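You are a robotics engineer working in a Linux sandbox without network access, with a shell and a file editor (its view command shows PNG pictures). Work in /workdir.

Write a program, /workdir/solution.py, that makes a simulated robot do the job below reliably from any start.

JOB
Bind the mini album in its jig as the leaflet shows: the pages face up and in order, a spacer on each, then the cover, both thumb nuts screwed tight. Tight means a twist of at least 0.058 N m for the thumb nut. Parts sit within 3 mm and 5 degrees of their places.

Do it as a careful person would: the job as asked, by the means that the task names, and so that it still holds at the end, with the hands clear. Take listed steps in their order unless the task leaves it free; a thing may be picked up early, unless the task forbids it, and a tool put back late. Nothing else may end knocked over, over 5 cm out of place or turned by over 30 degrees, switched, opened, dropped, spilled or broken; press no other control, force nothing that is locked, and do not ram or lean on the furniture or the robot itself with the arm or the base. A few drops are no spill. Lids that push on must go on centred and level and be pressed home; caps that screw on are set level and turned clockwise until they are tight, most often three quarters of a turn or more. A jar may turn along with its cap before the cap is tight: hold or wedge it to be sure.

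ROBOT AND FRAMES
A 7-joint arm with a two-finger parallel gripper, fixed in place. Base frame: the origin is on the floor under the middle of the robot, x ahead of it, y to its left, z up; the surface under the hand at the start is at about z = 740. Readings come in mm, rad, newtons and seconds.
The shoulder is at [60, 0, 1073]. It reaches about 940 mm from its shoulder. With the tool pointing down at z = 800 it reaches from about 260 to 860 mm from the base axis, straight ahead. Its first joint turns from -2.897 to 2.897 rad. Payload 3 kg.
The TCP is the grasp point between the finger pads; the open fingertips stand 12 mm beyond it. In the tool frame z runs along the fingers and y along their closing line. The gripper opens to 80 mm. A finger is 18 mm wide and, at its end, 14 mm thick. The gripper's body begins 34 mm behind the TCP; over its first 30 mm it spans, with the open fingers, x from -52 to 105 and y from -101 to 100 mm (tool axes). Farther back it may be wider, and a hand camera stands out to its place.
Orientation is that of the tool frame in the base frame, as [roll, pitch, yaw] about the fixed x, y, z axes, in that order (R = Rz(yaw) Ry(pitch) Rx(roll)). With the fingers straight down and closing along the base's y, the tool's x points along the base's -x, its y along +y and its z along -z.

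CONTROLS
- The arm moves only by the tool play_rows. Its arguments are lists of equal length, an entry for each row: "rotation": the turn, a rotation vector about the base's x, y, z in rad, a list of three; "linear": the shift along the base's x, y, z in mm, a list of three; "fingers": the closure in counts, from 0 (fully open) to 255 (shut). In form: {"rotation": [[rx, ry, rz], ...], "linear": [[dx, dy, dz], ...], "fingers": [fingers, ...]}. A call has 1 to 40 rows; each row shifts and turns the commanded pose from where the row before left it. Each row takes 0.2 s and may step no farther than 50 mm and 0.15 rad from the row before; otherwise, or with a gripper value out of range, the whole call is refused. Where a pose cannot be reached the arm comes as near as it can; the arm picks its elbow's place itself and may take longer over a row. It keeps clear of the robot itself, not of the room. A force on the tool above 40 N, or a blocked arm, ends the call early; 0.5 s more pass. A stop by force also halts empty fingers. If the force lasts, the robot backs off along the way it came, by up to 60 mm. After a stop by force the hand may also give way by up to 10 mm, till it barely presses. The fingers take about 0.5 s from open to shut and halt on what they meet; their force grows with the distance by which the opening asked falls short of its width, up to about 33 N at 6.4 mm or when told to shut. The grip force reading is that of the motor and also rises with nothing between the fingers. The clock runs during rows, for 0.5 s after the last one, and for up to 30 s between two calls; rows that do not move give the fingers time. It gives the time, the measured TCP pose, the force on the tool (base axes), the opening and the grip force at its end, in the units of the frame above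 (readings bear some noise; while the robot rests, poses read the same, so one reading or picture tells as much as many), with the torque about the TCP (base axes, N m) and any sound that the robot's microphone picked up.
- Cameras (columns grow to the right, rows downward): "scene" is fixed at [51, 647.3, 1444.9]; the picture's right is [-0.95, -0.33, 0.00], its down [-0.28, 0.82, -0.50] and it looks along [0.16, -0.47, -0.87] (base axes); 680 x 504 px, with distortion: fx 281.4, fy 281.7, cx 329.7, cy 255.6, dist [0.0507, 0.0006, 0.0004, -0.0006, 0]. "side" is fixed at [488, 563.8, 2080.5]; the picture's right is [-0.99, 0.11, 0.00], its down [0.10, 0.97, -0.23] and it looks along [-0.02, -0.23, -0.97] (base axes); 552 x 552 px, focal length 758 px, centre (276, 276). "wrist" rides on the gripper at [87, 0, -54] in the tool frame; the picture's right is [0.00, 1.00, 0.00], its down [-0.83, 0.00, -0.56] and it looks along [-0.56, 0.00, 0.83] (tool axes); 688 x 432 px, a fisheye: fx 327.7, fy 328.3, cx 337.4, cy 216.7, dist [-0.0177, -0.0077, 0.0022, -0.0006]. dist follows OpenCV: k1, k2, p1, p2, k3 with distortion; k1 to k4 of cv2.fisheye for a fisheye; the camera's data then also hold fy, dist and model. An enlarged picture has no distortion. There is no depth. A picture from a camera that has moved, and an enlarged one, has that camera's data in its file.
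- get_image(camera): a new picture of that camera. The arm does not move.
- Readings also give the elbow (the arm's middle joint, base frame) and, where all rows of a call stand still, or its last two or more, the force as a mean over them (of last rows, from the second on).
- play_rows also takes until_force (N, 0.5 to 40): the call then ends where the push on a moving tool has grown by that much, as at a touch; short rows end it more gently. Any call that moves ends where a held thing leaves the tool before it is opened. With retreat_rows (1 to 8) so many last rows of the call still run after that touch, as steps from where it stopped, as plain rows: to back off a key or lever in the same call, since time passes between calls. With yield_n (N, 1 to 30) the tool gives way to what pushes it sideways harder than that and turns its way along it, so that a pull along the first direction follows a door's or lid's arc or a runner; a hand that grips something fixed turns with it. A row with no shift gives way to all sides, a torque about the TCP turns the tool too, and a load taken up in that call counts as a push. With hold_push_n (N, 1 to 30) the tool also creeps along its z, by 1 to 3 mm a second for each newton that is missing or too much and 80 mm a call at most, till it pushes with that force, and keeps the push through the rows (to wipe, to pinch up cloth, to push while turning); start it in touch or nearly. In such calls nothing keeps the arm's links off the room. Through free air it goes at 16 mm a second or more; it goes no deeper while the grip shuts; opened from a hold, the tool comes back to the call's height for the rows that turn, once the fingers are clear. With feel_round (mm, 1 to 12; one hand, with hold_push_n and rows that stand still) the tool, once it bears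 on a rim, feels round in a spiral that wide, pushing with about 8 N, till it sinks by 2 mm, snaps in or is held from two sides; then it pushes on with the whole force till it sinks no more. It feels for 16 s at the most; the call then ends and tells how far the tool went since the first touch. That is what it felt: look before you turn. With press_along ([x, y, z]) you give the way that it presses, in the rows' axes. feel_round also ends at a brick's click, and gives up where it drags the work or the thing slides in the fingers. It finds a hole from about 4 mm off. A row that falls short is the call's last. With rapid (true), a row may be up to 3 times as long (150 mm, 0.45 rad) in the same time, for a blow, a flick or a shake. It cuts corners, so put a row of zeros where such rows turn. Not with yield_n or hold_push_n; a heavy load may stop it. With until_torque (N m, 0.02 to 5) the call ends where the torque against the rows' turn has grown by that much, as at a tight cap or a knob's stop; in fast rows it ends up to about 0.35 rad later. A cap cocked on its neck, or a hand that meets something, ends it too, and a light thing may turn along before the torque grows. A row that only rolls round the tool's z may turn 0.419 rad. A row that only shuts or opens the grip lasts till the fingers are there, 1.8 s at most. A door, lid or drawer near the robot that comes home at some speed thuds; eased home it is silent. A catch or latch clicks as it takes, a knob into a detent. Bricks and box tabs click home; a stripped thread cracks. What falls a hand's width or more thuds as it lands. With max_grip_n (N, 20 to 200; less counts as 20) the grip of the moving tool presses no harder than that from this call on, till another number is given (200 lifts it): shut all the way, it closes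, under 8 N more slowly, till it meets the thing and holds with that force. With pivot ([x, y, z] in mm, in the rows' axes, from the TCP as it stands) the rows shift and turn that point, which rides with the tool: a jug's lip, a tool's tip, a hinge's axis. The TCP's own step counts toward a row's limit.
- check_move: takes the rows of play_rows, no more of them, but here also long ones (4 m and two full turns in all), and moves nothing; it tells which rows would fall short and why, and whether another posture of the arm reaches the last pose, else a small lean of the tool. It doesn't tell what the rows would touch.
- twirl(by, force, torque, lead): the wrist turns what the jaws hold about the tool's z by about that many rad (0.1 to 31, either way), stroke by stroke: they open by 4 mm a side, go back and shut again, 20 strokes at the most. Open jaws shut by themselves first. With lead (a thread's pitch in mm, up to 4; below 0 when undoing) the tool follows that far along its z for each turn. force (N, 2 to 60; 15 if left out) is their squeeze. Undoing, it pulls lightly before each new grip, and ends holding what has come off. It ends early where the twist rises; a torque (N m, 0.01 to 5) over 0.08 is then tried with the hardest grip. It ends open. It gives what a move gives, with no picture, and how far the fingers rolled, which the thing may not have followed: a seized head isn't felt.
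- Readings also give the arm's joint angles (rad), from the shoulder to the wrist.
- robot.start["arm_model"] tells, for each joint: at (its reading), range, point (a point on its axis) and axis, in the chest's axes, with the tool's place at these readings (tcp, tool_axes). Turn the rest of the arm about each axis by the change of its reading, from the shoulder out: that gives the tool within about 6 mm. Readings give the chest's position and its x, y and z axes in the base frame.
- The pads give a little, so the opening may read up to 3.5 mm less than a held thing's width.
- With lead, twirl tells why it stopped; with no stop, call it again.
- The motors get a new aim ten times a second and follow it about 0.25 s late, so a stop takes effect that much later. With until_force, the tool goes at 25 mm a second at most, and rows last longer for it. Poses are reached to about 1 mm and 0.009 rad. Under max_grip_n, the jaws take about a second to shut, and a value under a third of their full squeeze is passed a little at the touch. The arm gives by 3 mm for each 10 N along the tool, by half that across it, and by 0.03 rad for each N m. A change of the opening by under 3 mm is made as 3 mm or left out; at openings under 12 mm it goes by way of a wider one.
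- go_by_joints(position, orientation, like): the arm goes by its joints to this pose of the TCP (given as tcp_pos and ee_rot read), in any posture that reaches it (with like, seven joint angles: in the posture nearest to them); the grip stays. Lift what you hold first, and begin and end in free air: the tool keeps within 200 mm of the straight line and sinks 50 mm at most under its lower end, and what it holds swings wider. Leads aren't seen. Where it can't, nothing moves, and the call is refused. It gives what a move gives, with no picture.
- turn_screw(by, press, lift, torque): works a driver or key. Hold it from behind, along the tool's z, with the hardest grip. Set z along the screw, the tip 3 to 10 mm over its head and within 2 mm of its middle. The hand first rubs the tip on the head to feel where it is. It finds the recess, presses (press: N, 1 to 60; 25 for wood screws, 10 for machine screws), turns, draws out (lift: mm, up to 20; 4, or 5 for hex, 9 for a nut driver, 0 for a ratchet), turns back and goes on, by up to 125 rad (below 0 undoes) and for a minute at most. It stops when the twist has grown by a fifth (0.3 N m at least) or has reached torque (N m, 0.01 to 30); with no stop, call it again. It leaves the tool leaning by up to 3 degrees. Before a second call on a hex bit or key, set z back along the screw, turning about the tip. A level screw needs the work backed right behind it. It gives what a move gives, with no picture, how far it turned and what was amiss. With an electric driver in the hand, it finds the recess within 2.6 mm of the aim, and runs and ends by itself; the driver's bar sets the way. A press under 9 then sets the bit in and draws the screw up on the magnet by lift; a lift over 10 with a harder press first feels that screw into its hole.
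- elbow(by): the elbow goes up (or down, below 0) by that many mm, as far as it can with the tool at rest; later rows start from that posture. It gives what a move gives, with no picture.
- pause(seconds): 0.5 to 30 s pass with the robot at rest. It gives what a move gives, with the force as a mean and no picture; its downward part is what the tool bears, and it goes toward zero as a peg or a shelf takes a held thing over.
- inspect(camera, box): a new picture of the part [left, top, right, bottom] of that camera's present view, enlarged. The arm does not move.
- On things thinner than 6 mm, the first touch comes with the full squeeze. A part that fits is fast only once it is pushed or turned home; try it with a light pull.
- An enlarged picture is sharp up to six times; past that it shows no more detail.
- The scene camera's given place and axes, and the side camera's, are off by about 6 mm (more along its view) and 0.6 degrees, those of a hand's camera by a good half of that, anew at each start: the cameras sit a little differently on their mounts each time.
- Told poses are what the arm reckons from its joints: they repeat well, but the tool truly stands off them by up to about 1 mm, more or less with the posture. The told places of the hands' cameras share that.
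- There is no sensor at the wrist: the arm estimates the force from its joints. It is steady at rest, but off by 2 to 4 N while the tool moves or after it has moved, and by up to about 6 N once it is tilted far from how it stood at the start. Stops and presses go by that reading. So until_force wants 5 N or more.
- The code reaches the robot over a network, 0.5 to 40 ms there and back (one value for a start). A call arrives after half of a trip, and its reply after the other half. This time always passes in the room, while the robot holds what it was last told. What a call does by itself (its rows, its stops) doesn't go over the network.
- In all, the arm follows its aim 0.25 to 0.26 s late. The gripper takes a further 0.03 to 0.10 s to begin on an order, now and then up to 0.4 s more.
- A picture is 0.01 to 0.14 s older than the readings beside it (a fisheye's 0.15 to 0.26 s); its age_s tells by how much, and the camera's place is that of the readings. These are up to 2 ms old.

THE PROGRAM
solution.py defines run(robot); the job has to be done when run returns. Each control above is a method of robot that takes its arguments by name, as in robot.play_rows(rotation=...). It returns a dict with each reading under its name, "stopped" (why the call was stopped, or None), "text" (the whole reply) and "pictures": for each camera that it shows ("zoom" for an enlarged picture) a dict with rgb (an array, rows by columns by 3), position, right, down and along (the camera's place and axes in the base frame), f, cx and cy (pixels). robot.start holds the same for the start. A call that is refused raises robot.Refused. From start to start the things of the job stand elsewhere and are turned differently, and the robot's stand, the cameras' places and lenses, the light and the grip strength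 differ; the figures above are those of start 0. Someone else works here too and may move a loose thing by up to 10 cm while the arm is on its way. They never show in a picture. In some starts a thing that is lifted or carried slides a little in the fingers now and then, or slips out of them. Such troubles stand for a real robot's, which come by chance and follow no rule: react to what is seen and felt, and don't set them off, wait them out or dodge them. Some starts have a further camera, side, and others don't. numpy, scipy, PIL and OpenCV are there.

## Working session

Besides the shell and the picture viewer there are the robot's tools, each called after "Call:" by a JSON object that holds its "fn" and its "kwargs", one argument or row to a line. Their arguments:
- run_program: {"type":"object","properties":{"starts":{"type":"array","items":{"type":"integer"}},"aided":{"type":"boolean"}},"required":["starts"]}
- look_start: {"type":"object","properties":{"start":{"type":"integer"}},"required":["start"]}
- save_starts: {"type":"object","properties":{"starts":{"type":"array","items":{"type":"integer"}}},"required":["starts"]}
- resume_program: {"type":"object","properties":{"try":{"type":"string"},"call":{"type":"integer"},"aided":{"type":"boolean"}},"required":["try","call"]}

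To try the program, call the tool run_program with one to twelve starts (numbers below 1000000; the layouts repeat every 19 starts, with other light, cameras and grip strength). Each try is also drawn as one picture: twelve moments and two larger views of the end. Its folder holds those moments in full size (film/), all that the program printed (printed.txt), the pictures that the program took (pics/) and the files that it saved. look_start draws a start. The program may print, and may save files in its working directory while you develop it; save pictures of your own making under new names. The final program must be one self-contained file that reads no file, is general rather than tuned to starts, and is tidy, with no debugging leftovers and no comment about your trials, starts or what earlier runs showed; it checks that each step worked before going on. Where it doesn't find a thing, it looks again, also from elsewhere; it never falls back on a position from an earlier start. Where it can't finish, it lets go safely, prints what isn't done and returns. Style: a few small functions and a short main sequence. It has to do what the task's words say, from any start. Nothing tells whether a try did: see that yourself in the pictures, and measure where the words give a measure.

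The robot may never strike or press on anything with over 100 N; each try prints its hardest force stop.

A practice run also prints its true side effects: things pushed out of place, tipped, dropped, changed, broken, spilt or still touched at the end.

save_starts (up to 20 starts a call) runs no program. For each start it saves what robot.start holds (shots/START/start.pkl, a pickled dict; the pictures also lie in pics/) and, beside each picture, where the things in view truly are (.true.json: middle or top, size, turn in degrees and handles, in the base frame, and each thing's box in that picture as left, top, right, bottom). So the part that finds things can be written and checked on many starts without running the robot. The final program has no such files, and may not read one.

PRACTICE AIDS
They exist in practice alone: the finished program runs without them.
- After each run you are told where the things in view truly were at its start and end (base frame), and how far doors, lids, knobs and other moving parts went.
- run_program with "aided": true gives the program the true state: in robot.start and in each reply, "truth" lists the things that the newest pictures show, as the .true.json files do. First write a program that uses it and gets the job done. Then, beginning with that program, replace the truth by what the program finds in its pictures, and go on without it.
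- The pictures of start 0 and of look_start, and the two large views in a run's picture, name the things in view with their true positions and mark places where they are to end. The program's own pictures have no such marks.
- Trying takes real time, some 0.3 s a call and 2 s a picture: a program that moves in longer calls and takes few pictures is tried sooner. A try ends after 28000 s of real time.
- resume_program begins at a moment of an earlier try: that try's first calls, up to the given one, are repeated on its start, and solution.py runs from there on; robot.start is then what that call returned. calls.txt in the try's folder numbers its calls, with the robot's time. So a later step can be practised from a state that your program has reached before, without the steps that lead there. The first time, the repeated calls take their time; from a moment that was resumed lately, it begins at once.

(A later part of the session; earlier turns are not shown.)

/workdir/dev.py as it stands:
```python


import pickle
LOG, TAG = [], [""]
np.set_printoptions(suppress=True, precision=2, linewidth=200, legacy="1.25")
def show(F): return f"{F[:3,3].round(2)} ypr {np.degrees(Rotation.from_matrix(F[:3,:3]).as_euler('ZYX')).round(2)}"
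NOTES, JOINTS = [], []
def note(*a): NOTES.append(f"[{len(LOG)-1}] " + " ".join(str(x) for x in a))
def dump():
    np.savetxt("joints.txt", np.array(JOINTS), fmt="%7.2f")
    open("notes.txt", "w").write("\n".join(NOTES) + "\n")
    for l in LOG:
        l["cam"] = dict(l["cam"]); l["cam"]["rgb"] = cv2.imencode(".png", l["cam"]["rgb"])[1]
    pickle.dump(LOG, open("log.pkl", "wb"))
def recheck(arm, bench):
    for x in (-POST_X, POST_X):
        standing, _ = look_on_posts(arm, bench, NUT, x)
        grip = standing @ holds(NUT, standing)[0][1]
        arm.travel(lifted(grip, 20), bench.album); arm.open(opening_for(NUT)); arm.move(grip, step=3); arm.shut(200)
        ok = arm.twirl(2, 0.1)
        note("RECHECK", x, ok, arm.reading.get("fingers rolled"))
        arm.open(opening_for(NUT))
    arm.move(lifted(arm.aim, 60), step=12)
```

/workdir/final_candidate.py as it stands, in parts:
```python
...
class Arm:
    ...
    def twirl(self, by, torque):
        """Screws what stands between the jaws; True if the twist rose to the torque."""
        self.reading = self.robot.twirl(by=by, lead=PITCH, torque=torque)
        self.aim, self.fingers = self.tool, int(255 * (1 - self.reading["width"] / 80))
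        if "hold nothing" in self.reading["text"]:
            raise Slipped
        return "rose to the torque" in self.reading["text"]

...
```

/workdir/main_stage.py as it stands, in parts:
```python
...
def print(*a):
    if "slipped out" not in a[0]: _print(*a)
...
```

View /workdir/v/a.png

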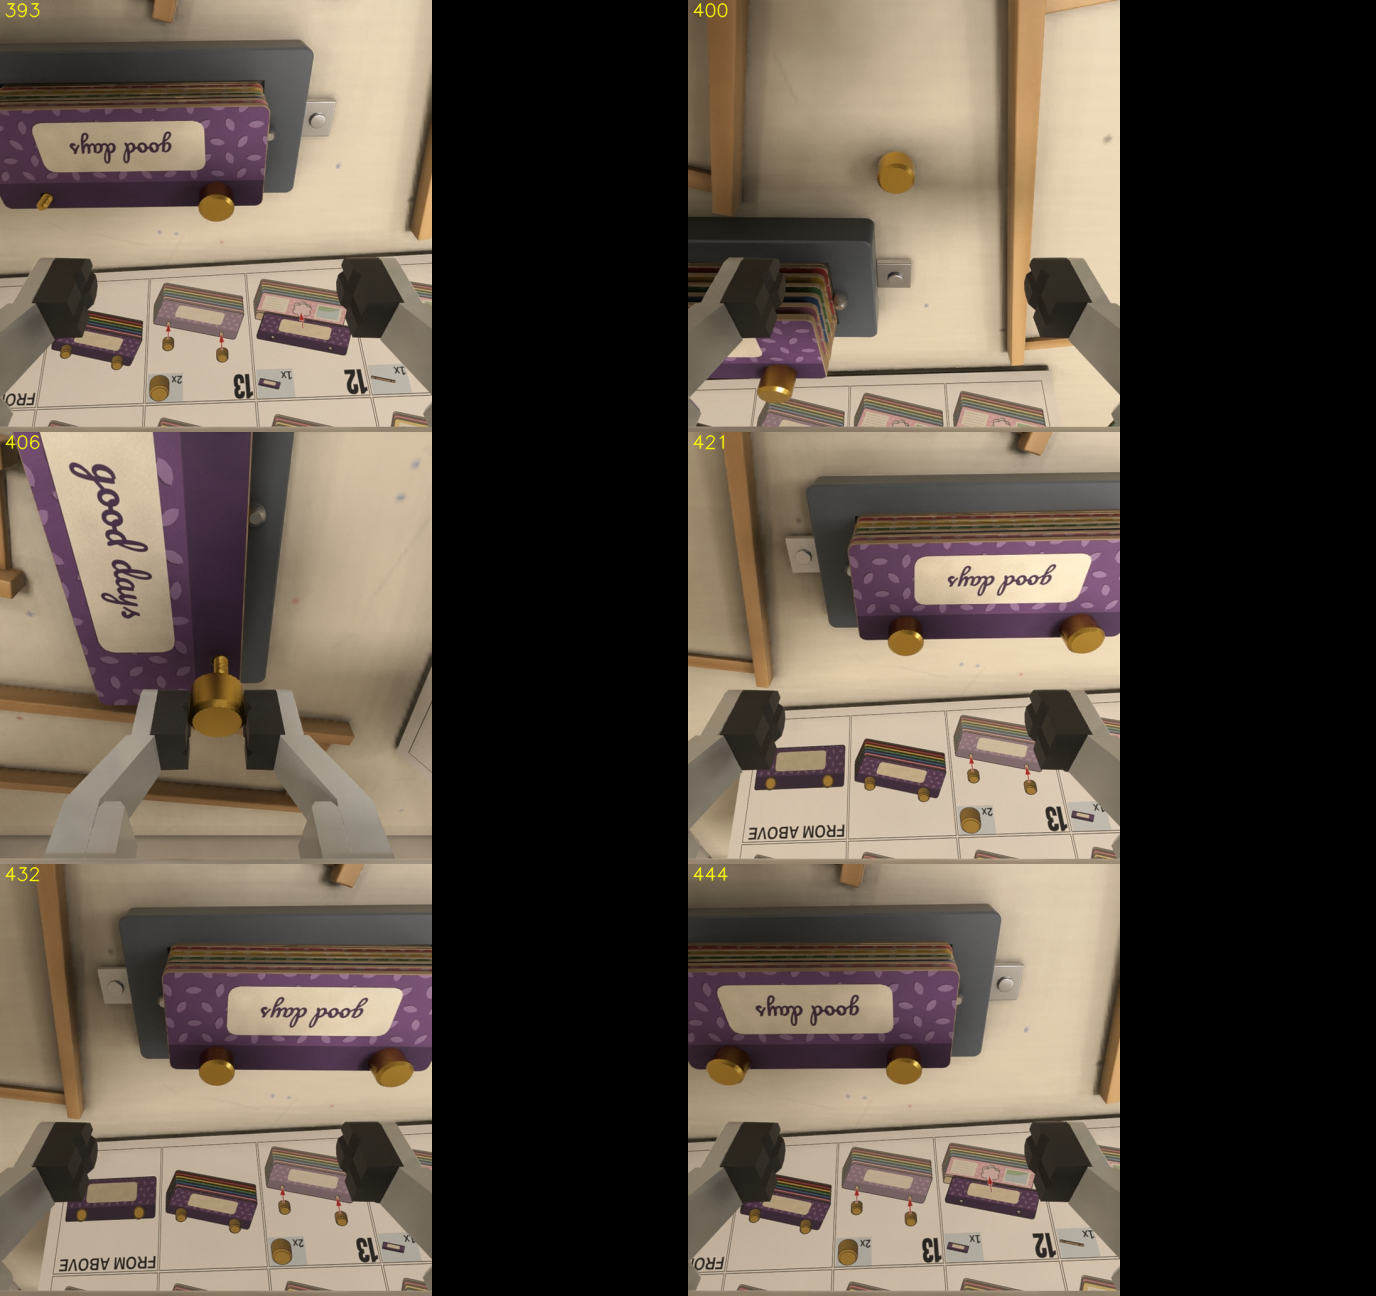

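```bash
cd /workdir && cat > solution.py <<'E'
import numpy as np
def run(robot):
    def tell(r):
        print(r["tcp_pos"],r["force"],r["moment"],r["width"],r.get("fingers rolled"),r["text"].split("\n")[-1][:200])
        p=robot.inspect(camera="wrist",box=[184,70,494,420])
        print([(t["name"],t.get("middle"),t.get("turn")) for t in p["truth"] if t["name"] in ("album back","thumb nut","album cover")])
    tell(robot.start)
    tell(robot.twirl(by=20,lead=0.8,torque=0.11))
    tell(robot.twirl(by=2,lead=0.8,torque=0.11))
E
```

```text
(no output)
```

Call:
{"fn": "resume_program", "kwargs": {
  "try": "074_start269",
  "call": 362,
  "aided": true
}}

```text
start 269: the program ran to its end; ended at 1038 s after 5 calls; force stops 0; side effects: none; picture: runs/076_start269/film.png
truly, at the start (base frame, mm): heart page middle [-13.0, 483.0, 755.0], turned 13.0 degrees; spacer strip middle [180.0, 317.0, 754.0], turned -17.0 degrees; star page middle [410.0, 399.0, 755.0], turned -12.0 degrees; spacer strip middle [190.0, 350.0, 754.0], turned -17.0 degrees; leaf page middle [3.0, 395.0, 755.0], turned 10.0 degrees; spacer strip middle [200.0, 382.0, 754.0], turned -17.0 degrees; butterfly page middle [439.0, 577.0, 755.0], turned -6.0 degrees; spacer strip middle [209.0, 415.0, 754.0], turned -17.0 degrees; flower page middle [-30.0, 572.0, 755.0], turned 9.0 degrees; spacer strip middle [219.0, 448.0, 754.0], turned -17.0 degrees; album cover middle [425.0, 488.0, 753.0], turned -8.0 degrees; thumb nut middle [105.0, 447.0, 746.0], turned 7.0 degrees; thumb nut middle [230.0, 587.0, 746.0], turned -69.0 degrees; page rest middle [-13.0, 483.0, 746.0], turned 11.0 degrees; album back middle [213.0, 528.0, 778.0], turned 0.0 degrees; spacer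 rest middle [200.0, 382.0, 746.0], turned -17.0 degrees
truly, at the end (base frame, mm): heart page middle [213.0, 529.0, 762.0], turned 0.0 degrees; spacer strip middle [214.0, 549.0, 786.0], turned 0.0 degrees; star page middle [214.0, 529.0, 768.0], turned 0.0 degrees; spacer strip middle [213.0, 549.0, 781.0], turned 0.0 degrees; leaf page middle [213.0, 529.0, 774.0], turned 0.0 degrees; spacer strip middle [214.0, 549.0, 775.0], turned 0.0 degrees; butterfly page middle [214.0, 529.0, 780.0], turned 0.0 degrees; spacer strip middle [213.0, 549.0, 763.0], turned 0.0 degrees; flower page middle [214.0, 528.0, 785.0], turned 0.0 degrees; spacer strip middle [213.0, 549.0, 769.0], turned 0.0 degrees; album cover middle [214.0, 528.0, 790.0], turned 0.0 degrees; thumb nut middle [259.0, 549.0, 797.0], turned -169.0 degrees; thumb nut middle [169.0, 550.0, 797.0], turned -69.0 degrees; album back middle [214.0, 528.0, 778.0], turned 0.0 degrees; page rest middle [398.0, 497.0, 746.0], turned -10.0 degrees; spacer rest middle [200.0, 382.0, 746.0], turned -17.0 degrees
[260.3, 547.6, 814.5] [0.6, -2.3, -0.9] [0.28, -0.05, 0.07] 27.2 18.85 strokes: 7
[('album cover', None, None), ('thumb nut', None, None), ('thumb nut', None, None), ('album back', None, None)]
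[260.4, 548.4, 816.2] [-1.6, -2.2, -0.7] [0.24, -0.16, 0.13] 0.0 3.91 stopped: the grip shut on nothing
[('album cover', None, None), ('thumb nut', None, None), ('thumb nut', None, None), ('album back', None, None)]
[260.4, 548.4, 816.2] [-1.7, -2.3, -0.6] [0.25, -0.18, 0.14] 0.0 0.0 stopped: the jaws are shut, and hold nothing
[('album cover', None, None), ('thumb nut', None, None), ('thumb nut', None, None), ('album back', None, None)]
```

```bash
cd /workdir && cat build.sh && wc -l vis.py arm.py main.py && cat arm.py
```

```text
#!/bin/sh
cd /workdir
if [ "$1" = final ]; then cat vis.py arm.py main.py | grep -v '#D$' > solution.py; else cat vis.py dev.py arm.py ${1:-main.py} > solution.py; fi
python -m py_compile solution.py
  476 vis.py
  174 arm.py
  519 main.py
 1169 total


# ---- Moving ----

SHOULDER = (60, 0, 1073)
CROSSING = 835
FINGERTIP = 12
ZOOM = [184, 70, 494, 420]


class Unfinished(Exception):
    """The job cannot be taken further."""


class Slipped(Unfinished):
    def __str__(self):
        return "a part slipped out of the fingers"


def hand_over(frame, offset=(0, 0, 0)):
    """The tool pose with the fingers pointing at the face of `frame` and closing along its y."""
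    return frame @ pose(offset, (0, np.pi, 0))


def backed(tool, by):
    return tool @ pose(-by * UP)


def at_crossing(tool):
    return lifted(tool, max(0, CROSSING - tool[2, 3]))


def wrap(angle):
    return (angle + np.pi) % (2 * np.pi) - np.pi


def wrist_twist(tool):
    """About how far the last joint stands from the middle of its range at this tool pose."""
    return wrap(yaw_of(tool) + np.pi - np.arctan2(tool[1, 3], tool[0, 3] - SHOULDER[0]) - np.pi / 4)


def in_reach(tool):
    """The wrist lies 207 mm behind the TCP and 88 mm to any side; the stretched arm brings it 719 mm out."""
    x, y, z = carry(inverse(backed(tool, 207)), SHOULDER)
    return np.hypot(np.hypot(x, y) - 88, z) < 714


def gaps(tool, opening, obstacles):
    """How far the fingers, the hand, its bracket, its camera and the wrist each stay from the points."""
    x, y, z = carry(inverse(tool), obstacles).T
    boxes = [(-9, 9, opening / 2, opening / 2 + 14, FINGERTIP), (-21, 21, -102, 102, -37), (-52, 0, -16, 16, -48),
             (0, 110, -25, 25, -51), (-45, 45, -45, 45, -120)]
    return np.array([np.max([back - x, x - front, inner - abs(y), abs(y) - outer, z - end], 0).min()
                     for back, front, inner, outer, end in boxes])


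def path(start, end, step, twist):
    """Poses along a straight line, turning the short way unless the wrist's `twist` leaves no room for it."""
    shift = end[:3, 3] - start[:3, 3]
    spin = wrap(yaw_of(end) - yaw_of(start))
    twist += spin + wrap(wrist_twist(end) - wrist_twist(start) - spin)
    spin += wrap(twist) - twist
    lean = Rotation.from_matrix((pose(turn=spin * UP) @ start)[:3, :3].T @ end[:3, :3]).as_rotvec()
    count = int(np.ceil(max(np.linalg.norm(shift) / step, (abs(spin) + np.linalg.norm(lean)) / 0.14) - 0.01))
    poses = []
    for part in np.linspace(0, 1, count + 1)[1:]:
        poses.append(pose(turn=part * spin * UP) @ start @ pose(turn=part * lean))
        poses[-1][:3, 3] = start[:3, 3] + part * shift
    return poses


class Arm:
    """Keeps track of the commanded pose, the fingers and the wrist camera's corrections."""

    def __init__(self, robot):
        self.robot, self.reading = robot, robot.start
        self.aim, self.fingers, self.mount, self.white = self.tool, 0, np.eye(4), None

    @property
    def tool(self):
        return pose(self.reading["tcp_pos"], Rotation.from_euler("xyz", self.reading["ee_rot"]).as_rotvec())

    def play(self, poses, closing=0, **options):
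        """One row for each pose; False if the call ended early. What is rounded off a row goes into the next."""
        for first in range(0, len(poses), 40):
            shifts, turns, fingers = [], [], []
            for target in poses[first:first + 40]:
                shifts.append(np.round(target[:3, 3] - self.aim[:3, 3], 1))
                turns.append(np.round(Rotation.from_matrix(target[:3, :3] @ self.aim[:3, :3].T).as_rotvec(), 3))
                position = self.aim[:3, 3] + shifts[-1]
                self.aim = pose(turn=turns[-1]) @ self.aim
                self.aim[:3, 3] = position
                self.fingers = min(255, self.fingers + closing)
                fingers.append(self.fingers)
            self.reading = self.robot.play_rows(rotation=np.array(turns).tolist(), linear=np.array(shifts).tolist(),
                                                fingers=fingers, **options)
            JOINTS.append((len(LOG) - 1, self.reading["clock"], *self.reading["tcp_pos"], *self.reading["joint angles"], *self.reading["elbow"], *(self.tool - self.aim)[:3, 3]))  #D
            if self.reading["stopped"] or "out of reach" in self.reading["text"]:
                note("STOP", (self.reading["stopped"] or self.reading["text"].split("out of reach")[1])[:90], self.reading["tcp_pos"], self.reading["force"], self.reading["width"], self.reading["clock"])  #D
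                self.aim = self.tool
                if "left the tool" in self.reading["text"]:
                    raise Slipped
                return False
        return True

    def move(self, *targets, step=35, rest=3, **options):
        """Goes through the targets. Coming to rest in free air, it draws its record of the aim toward the reading."""
        poses, twist = [], -self.reading["joint angles"][6] - np.pi / 4
        for start, end in zip((self.aim, *targets), targets):
            poses += path(start, end, step, twist)
        arrived = self.play(poses + [targets[-1]] * rest, **options)
        error = inverse(self.aim) @ self.tool
        if rest and np.linalg.norm(error[:3, 3]) < 1.2:
            self.aim = self.aim @ pose(0.3 * error[:3, 3], 0.3 * Rotation.from_matrix(error[:3, :3]).as_rotvec())
        return arrived

    def rise(self, album):
        """Up to the crossing height; where the arm's reach ends on the way, slantwise toward the album."""
        top = at_crossing(self.aim)
        if self.move(top, step=12, rest=0):
            return True
        way = np.array([*(album - top)[:2, 3], 0])
        return not self.reading["stopped"] and self.move(pose(way / 4) @ top, step=12, rest=0)

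    def travel(self, target, album):
        """Up over the posts, across in front of the leaflet, and down."""
        if not self.rise(album):
            return False
        ends = self.aim, at_crossing(target)
        fronts = [pose(min(0, 30 - (inverse(album) @ end)[1, 3]) * album[:3, 1]) @ end for end in ends]
        return self.move(*fronts, ends[1], target)

    def untangle(self):
        """High in the air, brings back the plain posture if the elbow has swung aside or the wrist has flipped."""
        joints, (x, y, z), angles = (self.reading[name] for name in ("joint angles", "tcp_pos", "ee_rot"))
        if abs(joints[2]) > 1 and z > 1000 or abs(joints[4]) > 2 and z > 900:
            heading = np.arctan2(y, x - SHOULDER[0])
            like = [heading, 0, 0, joints[3], 0, abs(joints[5]), -wrist_twist(self.tool) - np.pi / 4]
            with suppress(self.robot.Refused):
                self.reading = self.robot.go_by_joints(position=[x, y, z], orientation=angles, like=like)
            note("UNTANGLE", joints, self.reading["joint angles"], self.reading["stopped"], (self.tool - self.aim)[:3, 3].round(1))  #D
            self.aim = self.tool

    def open(self, width=80):
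        self.fingers = int(round(255 * (1 - min(width, 80) / 80)))
        self.play([self.aim] * 2)

    def release(self, width):
        """Opens to this width. Empty fingers stay shut, so that they do not sweep against what lies round them."""
        self.open(min(width, 2 * self.reading["width"]))

    def shut(self, force):
        """Closes the fingers by 3 mm a row, so that they strike nothing that they graze; gives the opening."""
        self.play([self.aim] * (2 + (255 - self.fingers) // 10), closing=10, max_grip_n=force)
        return self.reading["width"]

    def ease(self):
        """Takes most of the load off fingertips that rest on something, where they could jam as they move."""
        if (self.tool - self.aim)[2, 3] > 0.8:
            self.move(lifted(self.tool, -0.5))

    def twirl(self, by, torque):
        """Screws what stands between the jaws; True if the twist rose to the torque."""
        self.reading = self.robot.twirl(by=by, lead=PITCH, torque=torque)
        self.aim, self.fingers = self.tool, int(255 * (1 - self.reading["width"] / 80))
        note("twirl", torque, self.reading["stopped"], self.reading.get("fingers rolled"), self.reading["tcp_pos"], self.reading["force"], self.reading["width"], self.reading["joint angles"][6], "CRACK" * ("crack" in self.reading["text"]))  #D
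        if "hold nothing" in self.reading["text"]:
            raise Slipped
        return "rose to the torque" in self.reading["text"]

    def look(self, box=None):
        reply = self.robot.inspect(camera="wrist", box=box) if box else self.robot.get_image(camera="wrist")
        LOG.append(dict(cam=reply["pictures"]["zoom" if box else "wrist"], tool=self.tool, aim=self.aim.copy(), mount=self.mount, white=self.white, tag=TAG[0]))  #D
        return View(reply["pictures"]["zoom" if box else "wrist"], self.mount, self.white)
```

```bash
cd /workdir && cat main.py
```

```text
# ---- The job ----

ORDER = [HEART, SPACER, STAR, SPACER, LEAF, SPACER, BUTTERFLY, SPACER, FLOWER, SPACER, COVER]
VIEWPOINTS = [(0, 0.5), (120, 0.15), (-120, 0.15), (0, -0.2), (-120, 0.5), (120, 0.5)]
PIN = block((-4, 4), (-4, 4), (PIN_TOP, PIN_TOP), 4)
JIG = np.vstack([block((-95, 95), (-46, 46), (0, 0), 5), PIN + (0, 34, 0), PIN - (75, 0, 0), PIN + (75, 0, 0)])
SIDE_WALL = block((348, 348), (-300, 400), (-20, 260), 10)
TIGHT, TIGHT_ENOUGH = 0.11, 0.075
# Below their threads the posts are wider; a part that circles on its way down finds its way over that step.
HELIX = [pose((1.5 * np.cos(k * np.pi / 4), 1.5 * np.sin(k * np.pi / 4), 4 - k / 6)) for k in range(25)]
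# A page that hangs askew on the posts' tips is tipped level by a touch on the very rim of its spine.
TIP_LEVEL = (1, 10, 0)


@dataclass
class Bench:
    """The album back's pose, points on the leaflet, the height of the stack, and whether a nut may lie tipped."""
    album: np.ndarray
    leaflet: np.ndarray
    height: float = 0
    nut_fell: bool = False

    def spot(self):
        """The middle of a page's ornament, and a free place on the cover."""
        return self.album @ pose((0, -8, self.height))

    def seat(self, part, bottom=None, x=0):
        """The part's pose on the posts, with its underside on the stack or `bottom` above the album back."""
        y = POST_Y if part in (SPACER, NUT) else 0
        return self.album @ pose((x, y, part.thickness + (self.height if bottom is None else bottom)))

    def stack(self):
        """The top of the stack, with room for a page's raised ornament."""
        top, ornament = block((-70, 70), (-29, 29), (0, 0), 7), block((-15, 15), (-24, 8), (4, 4), 6)
        return carry(lifted(self.album, self.height), np.vstack([top, ornament]))

    def posts(self):
        post = block((-7, 7), (POST_Y - 7, POST_Y + 7), (self.height, POST_TOP + 4), 7)
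        return carry(self.album, np.vstack([post - (POST_X, 0, 0), post + (POST_X, 0, 0)]))

    def obstacles(self):
        return np.vstack([self.leaflet, self.stack(), self.posts(), carry(self.album, np.vstack([JIG, SIDE_WALL]))])

    def find_posts(self, view):
        """The album back has play in its jig, so its pose is renewed where a view shows the posts well."""
        frame, share = fit(POSTS, view, self.album, SHIFTED, NARROW)
        note("  posts", (carry(inverse(self.album) @ frame, (0, 21, 41)) - (0, 21, 41)).round(2), round(share, 2))  #D
        if share > 0.75:
            self.album = frame

    def blocks(self, part, tool):
        return gaps(lifted(tool, 5), opening_for(part), self.obstacles()).min() < 3

    def hooks(self, part, frame):
        """Whether one of the part's holes is caught on a post."""
        offsets = hole_places(part, frame)[:, None] - hole_places(part, self.seat(part))
        return np.linalg.norm(offsets[..., :2], axis=2).min() < 5

    def resting(self, part, guess, eye):
        """Moves the guess along the line of sight onto the stack or the jig, if that line meets one of them."""
        sight = eye - guess[:3, 3]
        for size, height in (((70, 29), self.height), ((95, 46), 0)):
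            raised = pose(sight / sight[2] * (BACK_TOP + height + part.thickness - guess[2, 3])) @ guess
            if (abs(carry(inverse(self.album), raised[:3, 3])[:2]) < size).all():
                return raised
        return guess


def overview(album, x, lean):
    """A tool pose high above the bench; with a lean of 0.5 the camera looks straight down."""
    return hand_over(album @ QUARTER_TURN, (-40, -x, 290)) @ pose(turn=(0, lean, 0))


def facing_away(frame):
    return frame if frame[:3, 1] @ frame[:3, 3] > 0 else frame @ HALF_TURN


def first_views(arm):
    """The pictures of the start, then new ones with the hand raised and turned."""
    yield from map(View, arm.robot.start["pictures"].values())
    for turn in (0, -1.3, 2.6):
        arm.move(lifted(arm.aim, 30) @ pose(turn=turn * UP))
        yield arm.look()
        yield View(arm.robot.get_image(camera="scene")["pictures"]["scene"])


def find_album(arm):
    """The album back's pose, with y toward the posts."""
    for view in first_views(arm):
        score, guess = search(BACK, view, np.array([250, 0, BACK_TOP]), 700, 4)[0]
        note("album guess", round(score, 2), show(guess))  #D
        if score > 0.6:
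            arm.move(overview(facing_away(guess), *VIEWPOINTS[0]))
            view = arm.look()
            score, guess = search(BACK, view, guess[:3, 3], 100)[0]
            frame, share = fit(BACK, view, guess)
            note("album", round(score, 2), round(share, 2), show(frame))  #D
            if score > 0.7 and share > 0.7:
                arm.white = view.white
                return facing_away(level([*frame[:2, 3], BACK_TOP], yaw_of(frame)))
    raise Unfinished("the jig with the album back was not found")


def survey(arm):
    """Finds the album, calibrates the wrist camera on it and measures what the hand must keep clear of."""
    album, views, pair = find_album(arm), [], []
    for x in (-40, 40):
        arm.move(overview(album, x, -0.2))
        pair.append(arm.look())
    for yaw, roll, pitch, height in ((1.57, 0, 0, 111), (3.1, 0, 0, 75), (1.57, 0, 0.5, 91), (0, 0.4, 0.4, 91),
                                     (0, -0.4, 0.4, 91), (0, 0, 0, 56)):
        arm.move(hand_over(album @ pose(turn=yaw * UP), (0, 0, height)) @ pose(turn=(roll, pitch, 0)))
        views.append(arm.look(ZOOM))
    arm.mount, album = calibrate(views, album)
    album, share = fit(POSTS, views[-1], album, SHIFTED, NARROW)
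    note("mount", show(arm.mount), "album", show(album), round(share, 2))  #D
    if share < 0.4:
        raise Unfinished("the posts of the album back were not found")
    for view in pair:
        view.mount = arm.mount
    return Bench(album, leaflet_points(pair, album))


def opening_for(part):
    return part.width + (4 if part is SPACER else 10)


def holds(part, frame):
    """The ways to take the part with its near end in view, plainest first: its pose, and the tool's in its frame."""
    if part is NUT:
        return [(frame @ pose(turn=yaw * UP), hand_over(pose(6.5 * UP)) @ pose((x, 0, 0), (0, lean, 0)))
                for x, lean in ((0, 0), (-4, -0.12), (4, 0.12), (0, -0.25), (0, 0.25), (0, -0.4), (0, 0.4))
                for yaw in np.radians(np.arange(0, 360, 15))]
    return [(frame, hand_over(turn, (x, 0, FINGERTIP - 3.5)))
            for x in (0, -14, -21, -28) for turn in (np.eye(4), HALF_TURN)]


def crowding(part, tool, points):
    return np.exp(-gaps(tool, opening_for(part), points) / 6).sum()


def drawback(bench, part, frame, hold, others, failed):
    """What speaks against a hold: little room, a lean or an offset, the wrist's limit, an earlier failure."""
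    tool = frame @ hold
    crowded = crowding(part, tool, np.vstack([bench.obstacles(), others]))
    awkward = 2.5 * tilt_of(hold) + (hold[0, 3] / 22) ** 2 + 0.2 * (hold[1, 1] < 0) + 0.02 * abs(wrist_twist(tool) + 1)
    tried = sum(np.linalg.norm((tool - old)[:3, 3]) < 10 and abs(tool - old)[:3, :3].max() < 0.3 for old in failed)
    strained = 5 * (abs(wrist_twist(tool)) > 2.7) + 20 * (not in_reach(tool))
    return crowded + awkward + strained + 3 * (tried + bench.blocks(part, tool))


def best_hold(bench, part, frame, others=np.zeros((0, 3)), failed=()):
    """The hold with the least drawback: that drawback, the part's pose, and the tool's in its frame."""
    return min(((drawback(bench, part, *way, others, failed), *way) for way in holds(part, frame)), key=itemgetter(0))


def sightings(view, bench, part, fallen):
    """The poses of loose parts of this kind that the view shows, rated by how well each is seen or how high it lies."""
    centre = np.array([*carry(bench.album, (0, -20, 0))[:2], (TABLE if part is NUT else REST_TOP) + part.thickness])
    lookalikes = np.vstack([bench.leaflet, bench.posts()]) if part is NUT else bench.leaflet
    lookalikes = view.project(lookalikes[lookalikes[:, 2] > centre[2]])
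    for score, guess in search(part, view, centre, 440, count=8 if part in (SPACER, NUT) else 2):
        if score < 0.35 or (np.linalg.norm(view.project(guess[:3, 3]) - lookalikes, axis=1) < 7).any():
            continue
        guess = bench.resting(part, aligned(guess, bench.album) if part is SPACER else guess, view.frame[:3, 3])
        frame, share = fit(part, view, guess, STANDING if part is NUT else LYING)
        if fallen and part is not NUT:
            frame, share = fit_aslant(part, view, guess, (frame, share))
        note("  seen", round(score, 2), round(share, 2), part is not SPACER or has_holes(view, frame), show(inverse(bench.album) @ frame))  #D
        rail = part is SPACER and guess[2, 3] < BACK_TOP and not has_holes(view, frame)
        if share > 0.4 and frame[2, 3] > TABLE - 6 and not rail:
            yield frame, share
        elif part is NUT and score > 0.55:
            yield guess, 0
    if part is SPACER:
        for frame in by_holes(view, centre, 440):
            note("  pair", show(inverse(bench.album) @ frame))  #D
            yield aligned(frame, bench.album), 0.6 + 0.4 * np.clip(frame[2, 3] - centre[2] - 2.5, 0, 2)


def let_go(arm, part):
    arm.release(opening_for(part))
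    arm.move(backed(arm.aim, 50), step=12)
    arm.open()


def grasp(arm, bench, part, frame, hold):
    """Looks at the part from close by and takes it; gives its pose in the tool frame, or None."""
    if not arm.travel(frame @ hold @ pose((8, 0, -62)), bench.album):
        return None
    frame = fit_close(part, arm.look(ZOOM), frame)
    if frame is None:
        return None
    grip = frame @ hold
    arm.open(opening_for(part))
    arm.move(backed(grip, 30), grip, step=3, until_force=8)
    note("at grip", (arm.tool - grip)[:3, 3].round(1), arm.reading["force"])  #D
    arm.ease()
    force, leeway = 200 if part in (SPACER, NUT) else 20, 8 if part is NUT else 3.5
    if np.linalg.norm((arm.tool - grip)[:3, 3]) < 2.7 and abs(arm.shut(force) - part.width) < leeway:
        return inverse(arm.tool) @ frame
    note("GRASP FAILED", arm.reading["width"])  #D
    let_go(arm, part)
    return None


def nudge(arm, bench, part, frame, side, overhang, by):
    """Presses the shut fingertips on the part's edge on this side and draws them `by` mm along its y."""
    edge = level(carry(frame, (0, side * part.width / 2, 0)), yaw_of(frame))
    touch = hand_over(edge, (0, side * overhang, FINGERTIP))
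    if arm.travel(lifted(touch, 50), bench.album):
        arm.open(0)
        arm.move(lifted(touch, 18), lifted(touch, -12), step=1.5, until_force=6)
        note("touch", (arm.tool - touch)[:3, 3].round(1), arm.reading["force"])  #D
        arm.move(lifted(arm.aim, -2.5), step=1.5, rest=1)
        arm.move(pose(by * edge[:3, 1]) @ arm.aim, step=2, rest=1, until_force=16)
        note("slid", round(by, 1), arm.reading["force"])  #D
        arm.move(lifted(arm.aim, 60), step=12)
        arm.open()


def way_out(part, frame, points):
    """How far along its y a part is drawn to bring it toward the middle of the room between the points."""
    x, y, z = carry(inverse(frame), points).T
    beside = y[(abs(x) < 12) & (z > -part.thickness)]
    low, high = beside[beside < 0].max(initial=-100), beside[beside >= 0].min(initial=100)
    least = 4 if high - low > part.width + 28 else 25
    return np.copysign(np.clip(abs(low + high) / 2, least, 25), low + high)


def remedies(bench, part, frame, hold, others):
    """What to try in turn on a part: a nudge, or None to take it. The part may hang on a post, lean on something,
    lie on a page's ornament, where it cants unless it is near the middle, or lie level elsewhere."""
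    x, y, z = carry(inverse(frame), bench.spot()[:3, 3])
    slope, blocked = frame[2, 1], bench.blocks(part, frame @ hold)
    if bench.hooks(part, frame):
        return [TIP_LEVEL, None] if slope > 0.2 else [None]
    if abs(slope) > 0.1:
        uphill = np.sign(slope)
        at_foot, at_top = (-uphill, -4, -25 * uphill), (uphill, -12, -30 * uphill)
        return [at_foot, at_top, None] if blocked else [None, at_top, at_foot]
    if abs(x) < 70 and abs(y) < 23 and z < 10:
        by, blocked = y + np.sign(y), abs(y) > 10
    elif blocked:
        shifts, points = np.linspace(-25, 25, 8), bench.obstacles()
        by = min(shifts, key=lambda shift: crowding(part, frame @ pose((0, shift, 0)) @ hold, points))
    else:
        by = way_out(part, frame, others)
    draw = np.sign(by), -4, by
    return [draw, draw, None] if blocked and part is SPACER else [None, None, draw]


def priority(bench, part, place, lost, failed):
    """A part near where one was `lost` comes first. Spacers are taken from the jig's end of their row, so that
    none is carried over the others, and after a failure from the far end, where there is room to draw them."""
    found_again = 0 if lost is None else max(0, 10 - np.linalg.norm((place - lost)[:2, 3]) / 15)
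    outward = min(6, np.linalg.norm((place - bench.album)[:2, 3]) / 40)
    return found_again + (part is SPACER) * (outward if failed else 6 - outward)


def fetch(arm, bench, part, lost):
    """Takes a loose part of this kind, drawing it free first if need be; gives its pose in the tool frame."""
    failed = []
    for count, viewpoint in enumerate(2 * VIEWPOINTS):
        arm.travel(overview(bench.album, *viewpoint), bench.album)
        arm.untangle()
        view, options = arm.look(), []
        for place, rating in sightings(view, bench, part, fallen=lost is not None or count > 1):
            cost, frame, hold = best_hold(bench, part, place, clutter(view, part, place), failed)
            options.append((cost - 4 * rating - priority(bench, part, place, lost, failed), frame, hold))
        cost, frame, hold = min(options, key=itemgetter(0), default=(np.inf, None, None))
        if cost > 12:
            continue
        note("hold", round(cost, 2), show(inverse(bench.album) @ frame), "lean", round(tilt_of(hold), 2), hold[0, 3], hold[1, 1], gaps(frame @ hold, opening_for(part), bench.obstacles()).round(1))  #D
        tries = sum((abs(carry(inverse(frame), tool[:3, 3])[:2]) < (40, 12)).all() for tool in failed)
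        steps = remedies(bench, part, frame, hold, clutter(view, part, frame))
        if stroke := steps[tries % len(steps)]:
            nudge(arm, bench, part, frame, *stroke)
        elif (held := grasp(arm, bench, part, frame, hold)) is not None:
            return held
        failed.append(frame @ hold)
    raise Unfinished(f"no {part.name} could be found and taken")


def in_hand(arm, part, held, on_posts=False):
    """The part's pose in the tool frame. A sideways slide needs clear evidence, and the posts allow none."""
    if arm.reading["width"] < part.width - 4:
        raise Slipped
    view, slack = arm.look(ZOOM), STANDING if part is NUT else LOOSE
    near, near_share = fit(part, view, arm.tool @ held, slack, NARROW)
    far, far_share = fit(part, view, arm.tool @ held, slack, WIDE)
    evidence = 0.1 if np.linalg.norm((far - near)[:2, 3]) < 1.5 else 1 if on_posts else 0.2
    arm.seen = (far, far_share) if far_share > near_share + evidence else (near, near_share)  #D
    if far_share > near_share + 0.1: note("FAR" if far_share > near_share + evidence else "FAR-refused", round(near_share, 2), round(far_share, 2), show(inverse(near) @ far))  #D
    return inverse(arm.tool) @ (far if far_share > near_share + evidence else near)


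def put_down(arm, bench, part, place, held):
    arm.travel(lifted(place, 10) @ inverse(held), bench.album)
    arm.move(lifted(place, -1) @ inverse(held), step=1.5, until_force=6)
    let_go(arm, part)


def spiral(count):
    """Sideways offsets that spread out evenly from nothing."""
    return pose(0.45 * np.sqrt(count) * np.array([np.cos(2.4 * count), np.sin(2.4 * count), 0]))


def thread_on(arm, bench, part, held):
    """Lowers the part over the posts in stages, going back one where it catches; puts it back if that fails."""
    origin = arm.tool @ held
    levels = [POST_TOP + 3, POST_TOP - 3.5, THREAD_FOOT + 2, max(THREAD_FOOT - 3.5, bench.height - 1)]
    gap = hole_places(part, origin) - hole_places(part, bench.seat(part, POST_TOP))
    stage, misses = 2 if abs(gap[:, :2]).max() < 3 and gap[:, 2].max() < -2 else 0, [0] * len(levels)
    if stage == 0:
        arm.travel(lifted(bench.seat(part, levels[0]), 3) @ inverse(held), bench.album)
    while stage < len(levels) and sum(misses) < 14:
        target = bench.seat(part, levels[stage]) @ spiral(misses[1] if stage < 2 else 0)
        if stage == 3:
            arm.play([target @ offset @ inverse(held) for offset in HELIX])
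        arm.move(target @ inverse(held), step=3)
        held = in_hand(arm, part, held, on_posts=stage > 1)
        error = hole_places(part, arm.tool @ held) - hole_places(part, target)
        note("  level", levels[stage], "err", (error @ bench.album[:3, :3]).round(2).tolist(), "q", round(arm.seen[1], 2), "off", (hole_places(part, inverse(bench.album) @ arm.tool @ held)[:, :2] - [(-45, 21), (45, 21)]).round(2).tolist(), "F", arm.reading["force"][2], "held", held[:3, 3].round(1), arm.reading["width"])  #D
        if error[:, 2].max() < 1.9 if stage else abs(error).max() < 1.3:
            stage += 1
        else:
            misses[stage] += 1
            stage = max(stage - 1, 0)
    if stage == 0:
        put_down(arm, bench, part, origin, held)
    elif stage == len(levels):
        floor = max(PIN_TOP + 2, bench.height + 4 * (part is SPACER))
        bottom = max(bench.height, floor + 1 + FINGERTIP - held[2, 3] - part.thickness)
        arm.move(bench.seat(part, min(bottom, levels[-1])) @ inverse(held), step=3, until_force=8)


def look_on_posts(arm, bench, part, x=0):
    """The part's pose on the posts, or None if it is not there, and whether it is down on the stack."""
    arm.travel(hand_over(bench.album @ QUARTER_TURN, (0, -x, 111)), bench.album)
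    arm.open()
    view = arm.look(ZOOM)
    if part is not NUT:
        bench.find_posts(view)
    seat = bench.seat(part, x=x)
    model, slack = TOPS.get(part.name, (part, STACKED))
    fits = [fit(model, view, lifted(seat, rise), slack) for rise in np.arange(0, POST_TOP - bench.height, 5)]
    frame, share = max(fits, key=lambda result: result[1])
    note("PLACED", part.name, show(inverse(seat) @ frame), [round(q, 2) for f, q in fits], arm.reading["clock"])  #D
    if part is not NUT: note("  spine", round(spine_likeness(view, part, frame), 2))  #D
    if share < 0.45 or part is not NUT and spine_likeness(view, part, frame) < 0.5:
        return None, False
    return frame, -3.5 < frame[2, 3] - seat[2, 3] < 2.5 and tilt_of(frame) < 0.08


@contextmanager
def carrying(part):
    """Ends the attempt, but not the job, if the part slips out of the fingers."""
    try:
        yield
    except Slipped:
        print(f"The {part.name} slipped out of the fingers; looking for it.")


def add_layer(arm, bench, part):
    """Threads the part on. Where it stays hanging on the posts, it is tipped level or taken again there."""
    hanging = lost = None
    TAG[0] = f"{part.name} {bench.height}"  #D
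    for attempt in range(7):
        with carrying(part):
            if hanging is None:
                thread_on(arm, bench, part, fetch(arm, bench, part, lost))
            elif hanging[2, 1] > 0.2 and attempt % 3:
                nudge(arm, bench, part, hanging, *TIP_LEVEL)
            elif (held := grasp(arm, bench, part, *best_hold(bench, part, hanging)[1:])) is not None:
                thread_on(arm, bench, part, held)
        lost = arm.tool
        arm.release(part.width + 6)
        hanging, seated = look_on_posts(arm, bench, part)
        if seated:
            bench.height += part.thickness
            return
    raise Unfinished(f"the {part.name} is not down on the posts")


def shift_nut(arm, bench, take, leave):
    """Takes the nut on the cover with the tool at one pose and lets go of it at the other."""
    arm.travel(backed(take, 30), bench.album)
    arm.open(2 * NUT.width)
    if arm.move(take, step=3, until_force=8):
        arm.shut(200)
        arm.move(lifted(take, 10), lifted(leave, 10), leave, step=3)
    let_go(arm, NUT)


def set_upright(arm, bench):
    """Rolls the nut on the cover a quarter turn at a time until it stands; gives its pose, or None if it is gone."""
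    spot = bench.spot()
    for _ in range(7):
        views = []
        for turn in (QUARTER_TURN, np.eye(4)):
            arm.travel(hand_over(spot @ turn, (0, 0, 70)), bench.album)
            views.append(arm.look(ZOOM))
        foot, quarters = lie_of_nut(views, spot)
        note("LIE", quarters, foot is not None and show(inverse(spot) @ foot))  #D
        if not quarters:
            return None if foot is None else lifted(foot, NUT.thickness)
        turn = np.eye(4) if foot[:3, 0] @ spot[:3, 1] > 0 else HALF_TURN
        shift_nut(arm, bench, *(hand_over(place @ turn, (0, 0, 17)) for place in (foot, spot)))
        shift_nut(arm, bench, *(hand_over(spot, (6 * way, 0, 17)) @ pose(turn=(0, 0.7 * way, 0)) for way in (1, -1)))
    raise Unfinished("a thumb nut could not be set upright")


def bring_nut(arm, bench, tip, lost):
    """Brings a nut over the post's tip. One that is askew in the fingers, or may have tipped over in a fall,
    is set upright on the cover and taken again."""
    standing = None
    for _ in range(5):
        held = None if standing is None else grasp(arm, bench, NUT, *holds(NUT, standing)[0])
        upright = held is not None or not bench.nut_fell
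        held = fetch(arm, bench, NUT, lost) if held is None else held
        if upright and tilt_of(held) < 0.1 and arm.reading["width"] > NUT.width - 4:
            arm.travel(lifted(tip, 6) @ inverse(held), bench.album)
            seen = in_hand(arm, NUT, held)
            note("nut in hand", (seen - held)[:3, 3].round(2), round(arm.seen[1], 2))  #D
            if np.linalg.norm((seen - held)[:3, 3]) < 2:
                return held
            held = seen
        put_down(arm, bench, NUT, lifted(bench.spot(), NUT.thickness), held)
        standing = set_upright(arm, bench)
        bench.nut_fell |= standing is None
    raise Unfinished("a thumb nut could not be taken straight")


def set_on_tip(arm, bench, tip, held):
    """Lowers the nut at one spot after another until it sinks over the post's tip; else leaves it on the cover."""
    for count in range(20):
        grip = lifted(tip @ spiral(count), -3.5) @ inverse(held)
        arm.move(lifted(grip, 6), step=3, rest=1)
        arm.move(grip, step=1.5)
        note("on tip", ((arm.tool - grip)[:3, 3] @ tip[:3, :3]).round(1), arm.reading["force"], spiral(count)[:2, 3].round(1))  #D
        if (arm.tool - grip)[2, 3] < 1.5:
            return True
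    put_down(arm, bench, NUT, lifted(bench.spot(), NUT.thickness), held)
    return False


def screw_down(arm):
    """Turns the nut until two tries in a row end at the torque; gives how far it turned, or None if they never do."""
    arm.shut(200)
    stops = turned = 0
    for torque in 5 * [TIGHT] + 2 * [TIGHT_ENOUGH]:
        stops = stops + 1 if arm.twirl(2 if stops else 20, torque) else 0
        turned += arm.reading["fingers rolled"]
        if stops == 2:
            return turned
    return None


def add_nut(arm, bench, x, standing=None):
    """Screws a nut down on the post at x, fetching one unless it is `standing` there; gives how far it turned."""
    TAG[0] = f"nut {x}"  #D
    tip, turned, lost = bench.seat(NUT, POST_TOP, x), None, None
    for _ in range(8):
        with carrying(NUT):
            if standing is not None:
                grip = standing @ holds(NUT, standing)[0][1]
                arm.travel(lifted(grip, 20), bench.album)
                arm.open(opening_for(NUT))
                arm.move(grip, step=3)
            if standing is not None or set_on_tip(arm, bench, tip, bring_nut(arm, bench, tip, lost)):
                turned = screw_down(arm)
        lost = arm.tool
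        arm.release(opening_for(NUT))
        standing, seated = look_on_posts(arm, bench, NUT, x)
        if seated and turned is not None:
            return turned
        bench.nut_fell |= standing is None
    raise Unfinished("a thumb nut is not screwed down tight")


def even_up(arm, bench):
    """Tightening one nut eases the other, so they are tightened in turn until one no longer moves.
    The fingers can roll a little on a nut that stands still, which the later rounds allow for."""
    for count, x in enumerate(4 * (-POST_X, POST_X)):
        if add_nut(arm, bench, x, bench.seat(NUT, x=x)) < (0.15 if count < 3 else 0.6):
            return
    raise Unfinished("the thumb nuts do not stay tight")


def stand_clear(arm):
    """Lowers what the fingers still hold until it touches, lets go and raises the hand."""
    with suppress(Slipped, arm.robot.Refused):
        if arm.fingers == 255:
            arm.move(lifted(arm.aim, TABLE + FINGERTIP - arm.aim[2, 3]), step=3, until_force=6)
    with suppress(Slipped, arm.robot.Refused):
        arm.open(arm.reading["width"] + 8)
        arm.move(lifted(arm.aim, 60), step=12)


def run(robot):
    arm, left = Arm(robot), [part.name for part in (*ORDER, NUT, NUT)] + ["last tightening of both nuts"]
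    try:
        bench = survey(arm)
        for part in ORDER:
            add_layer(arm, bench, part)
            left.pop(0)
        for x in (-POST_X, POST_X):
            add_nut(arm, bench, x)
            left.pop(0)
        even_up(arm, bench)
        note("DONE", arm.reading["clock"])  #D
    except (Unfinished, robot.Refused) as trouble:
        stand_clear(arm)
        print(f"Stopped: {trouble}. Not done:", ", ".join(left))
    finally:  #D
        dump()  #D
```

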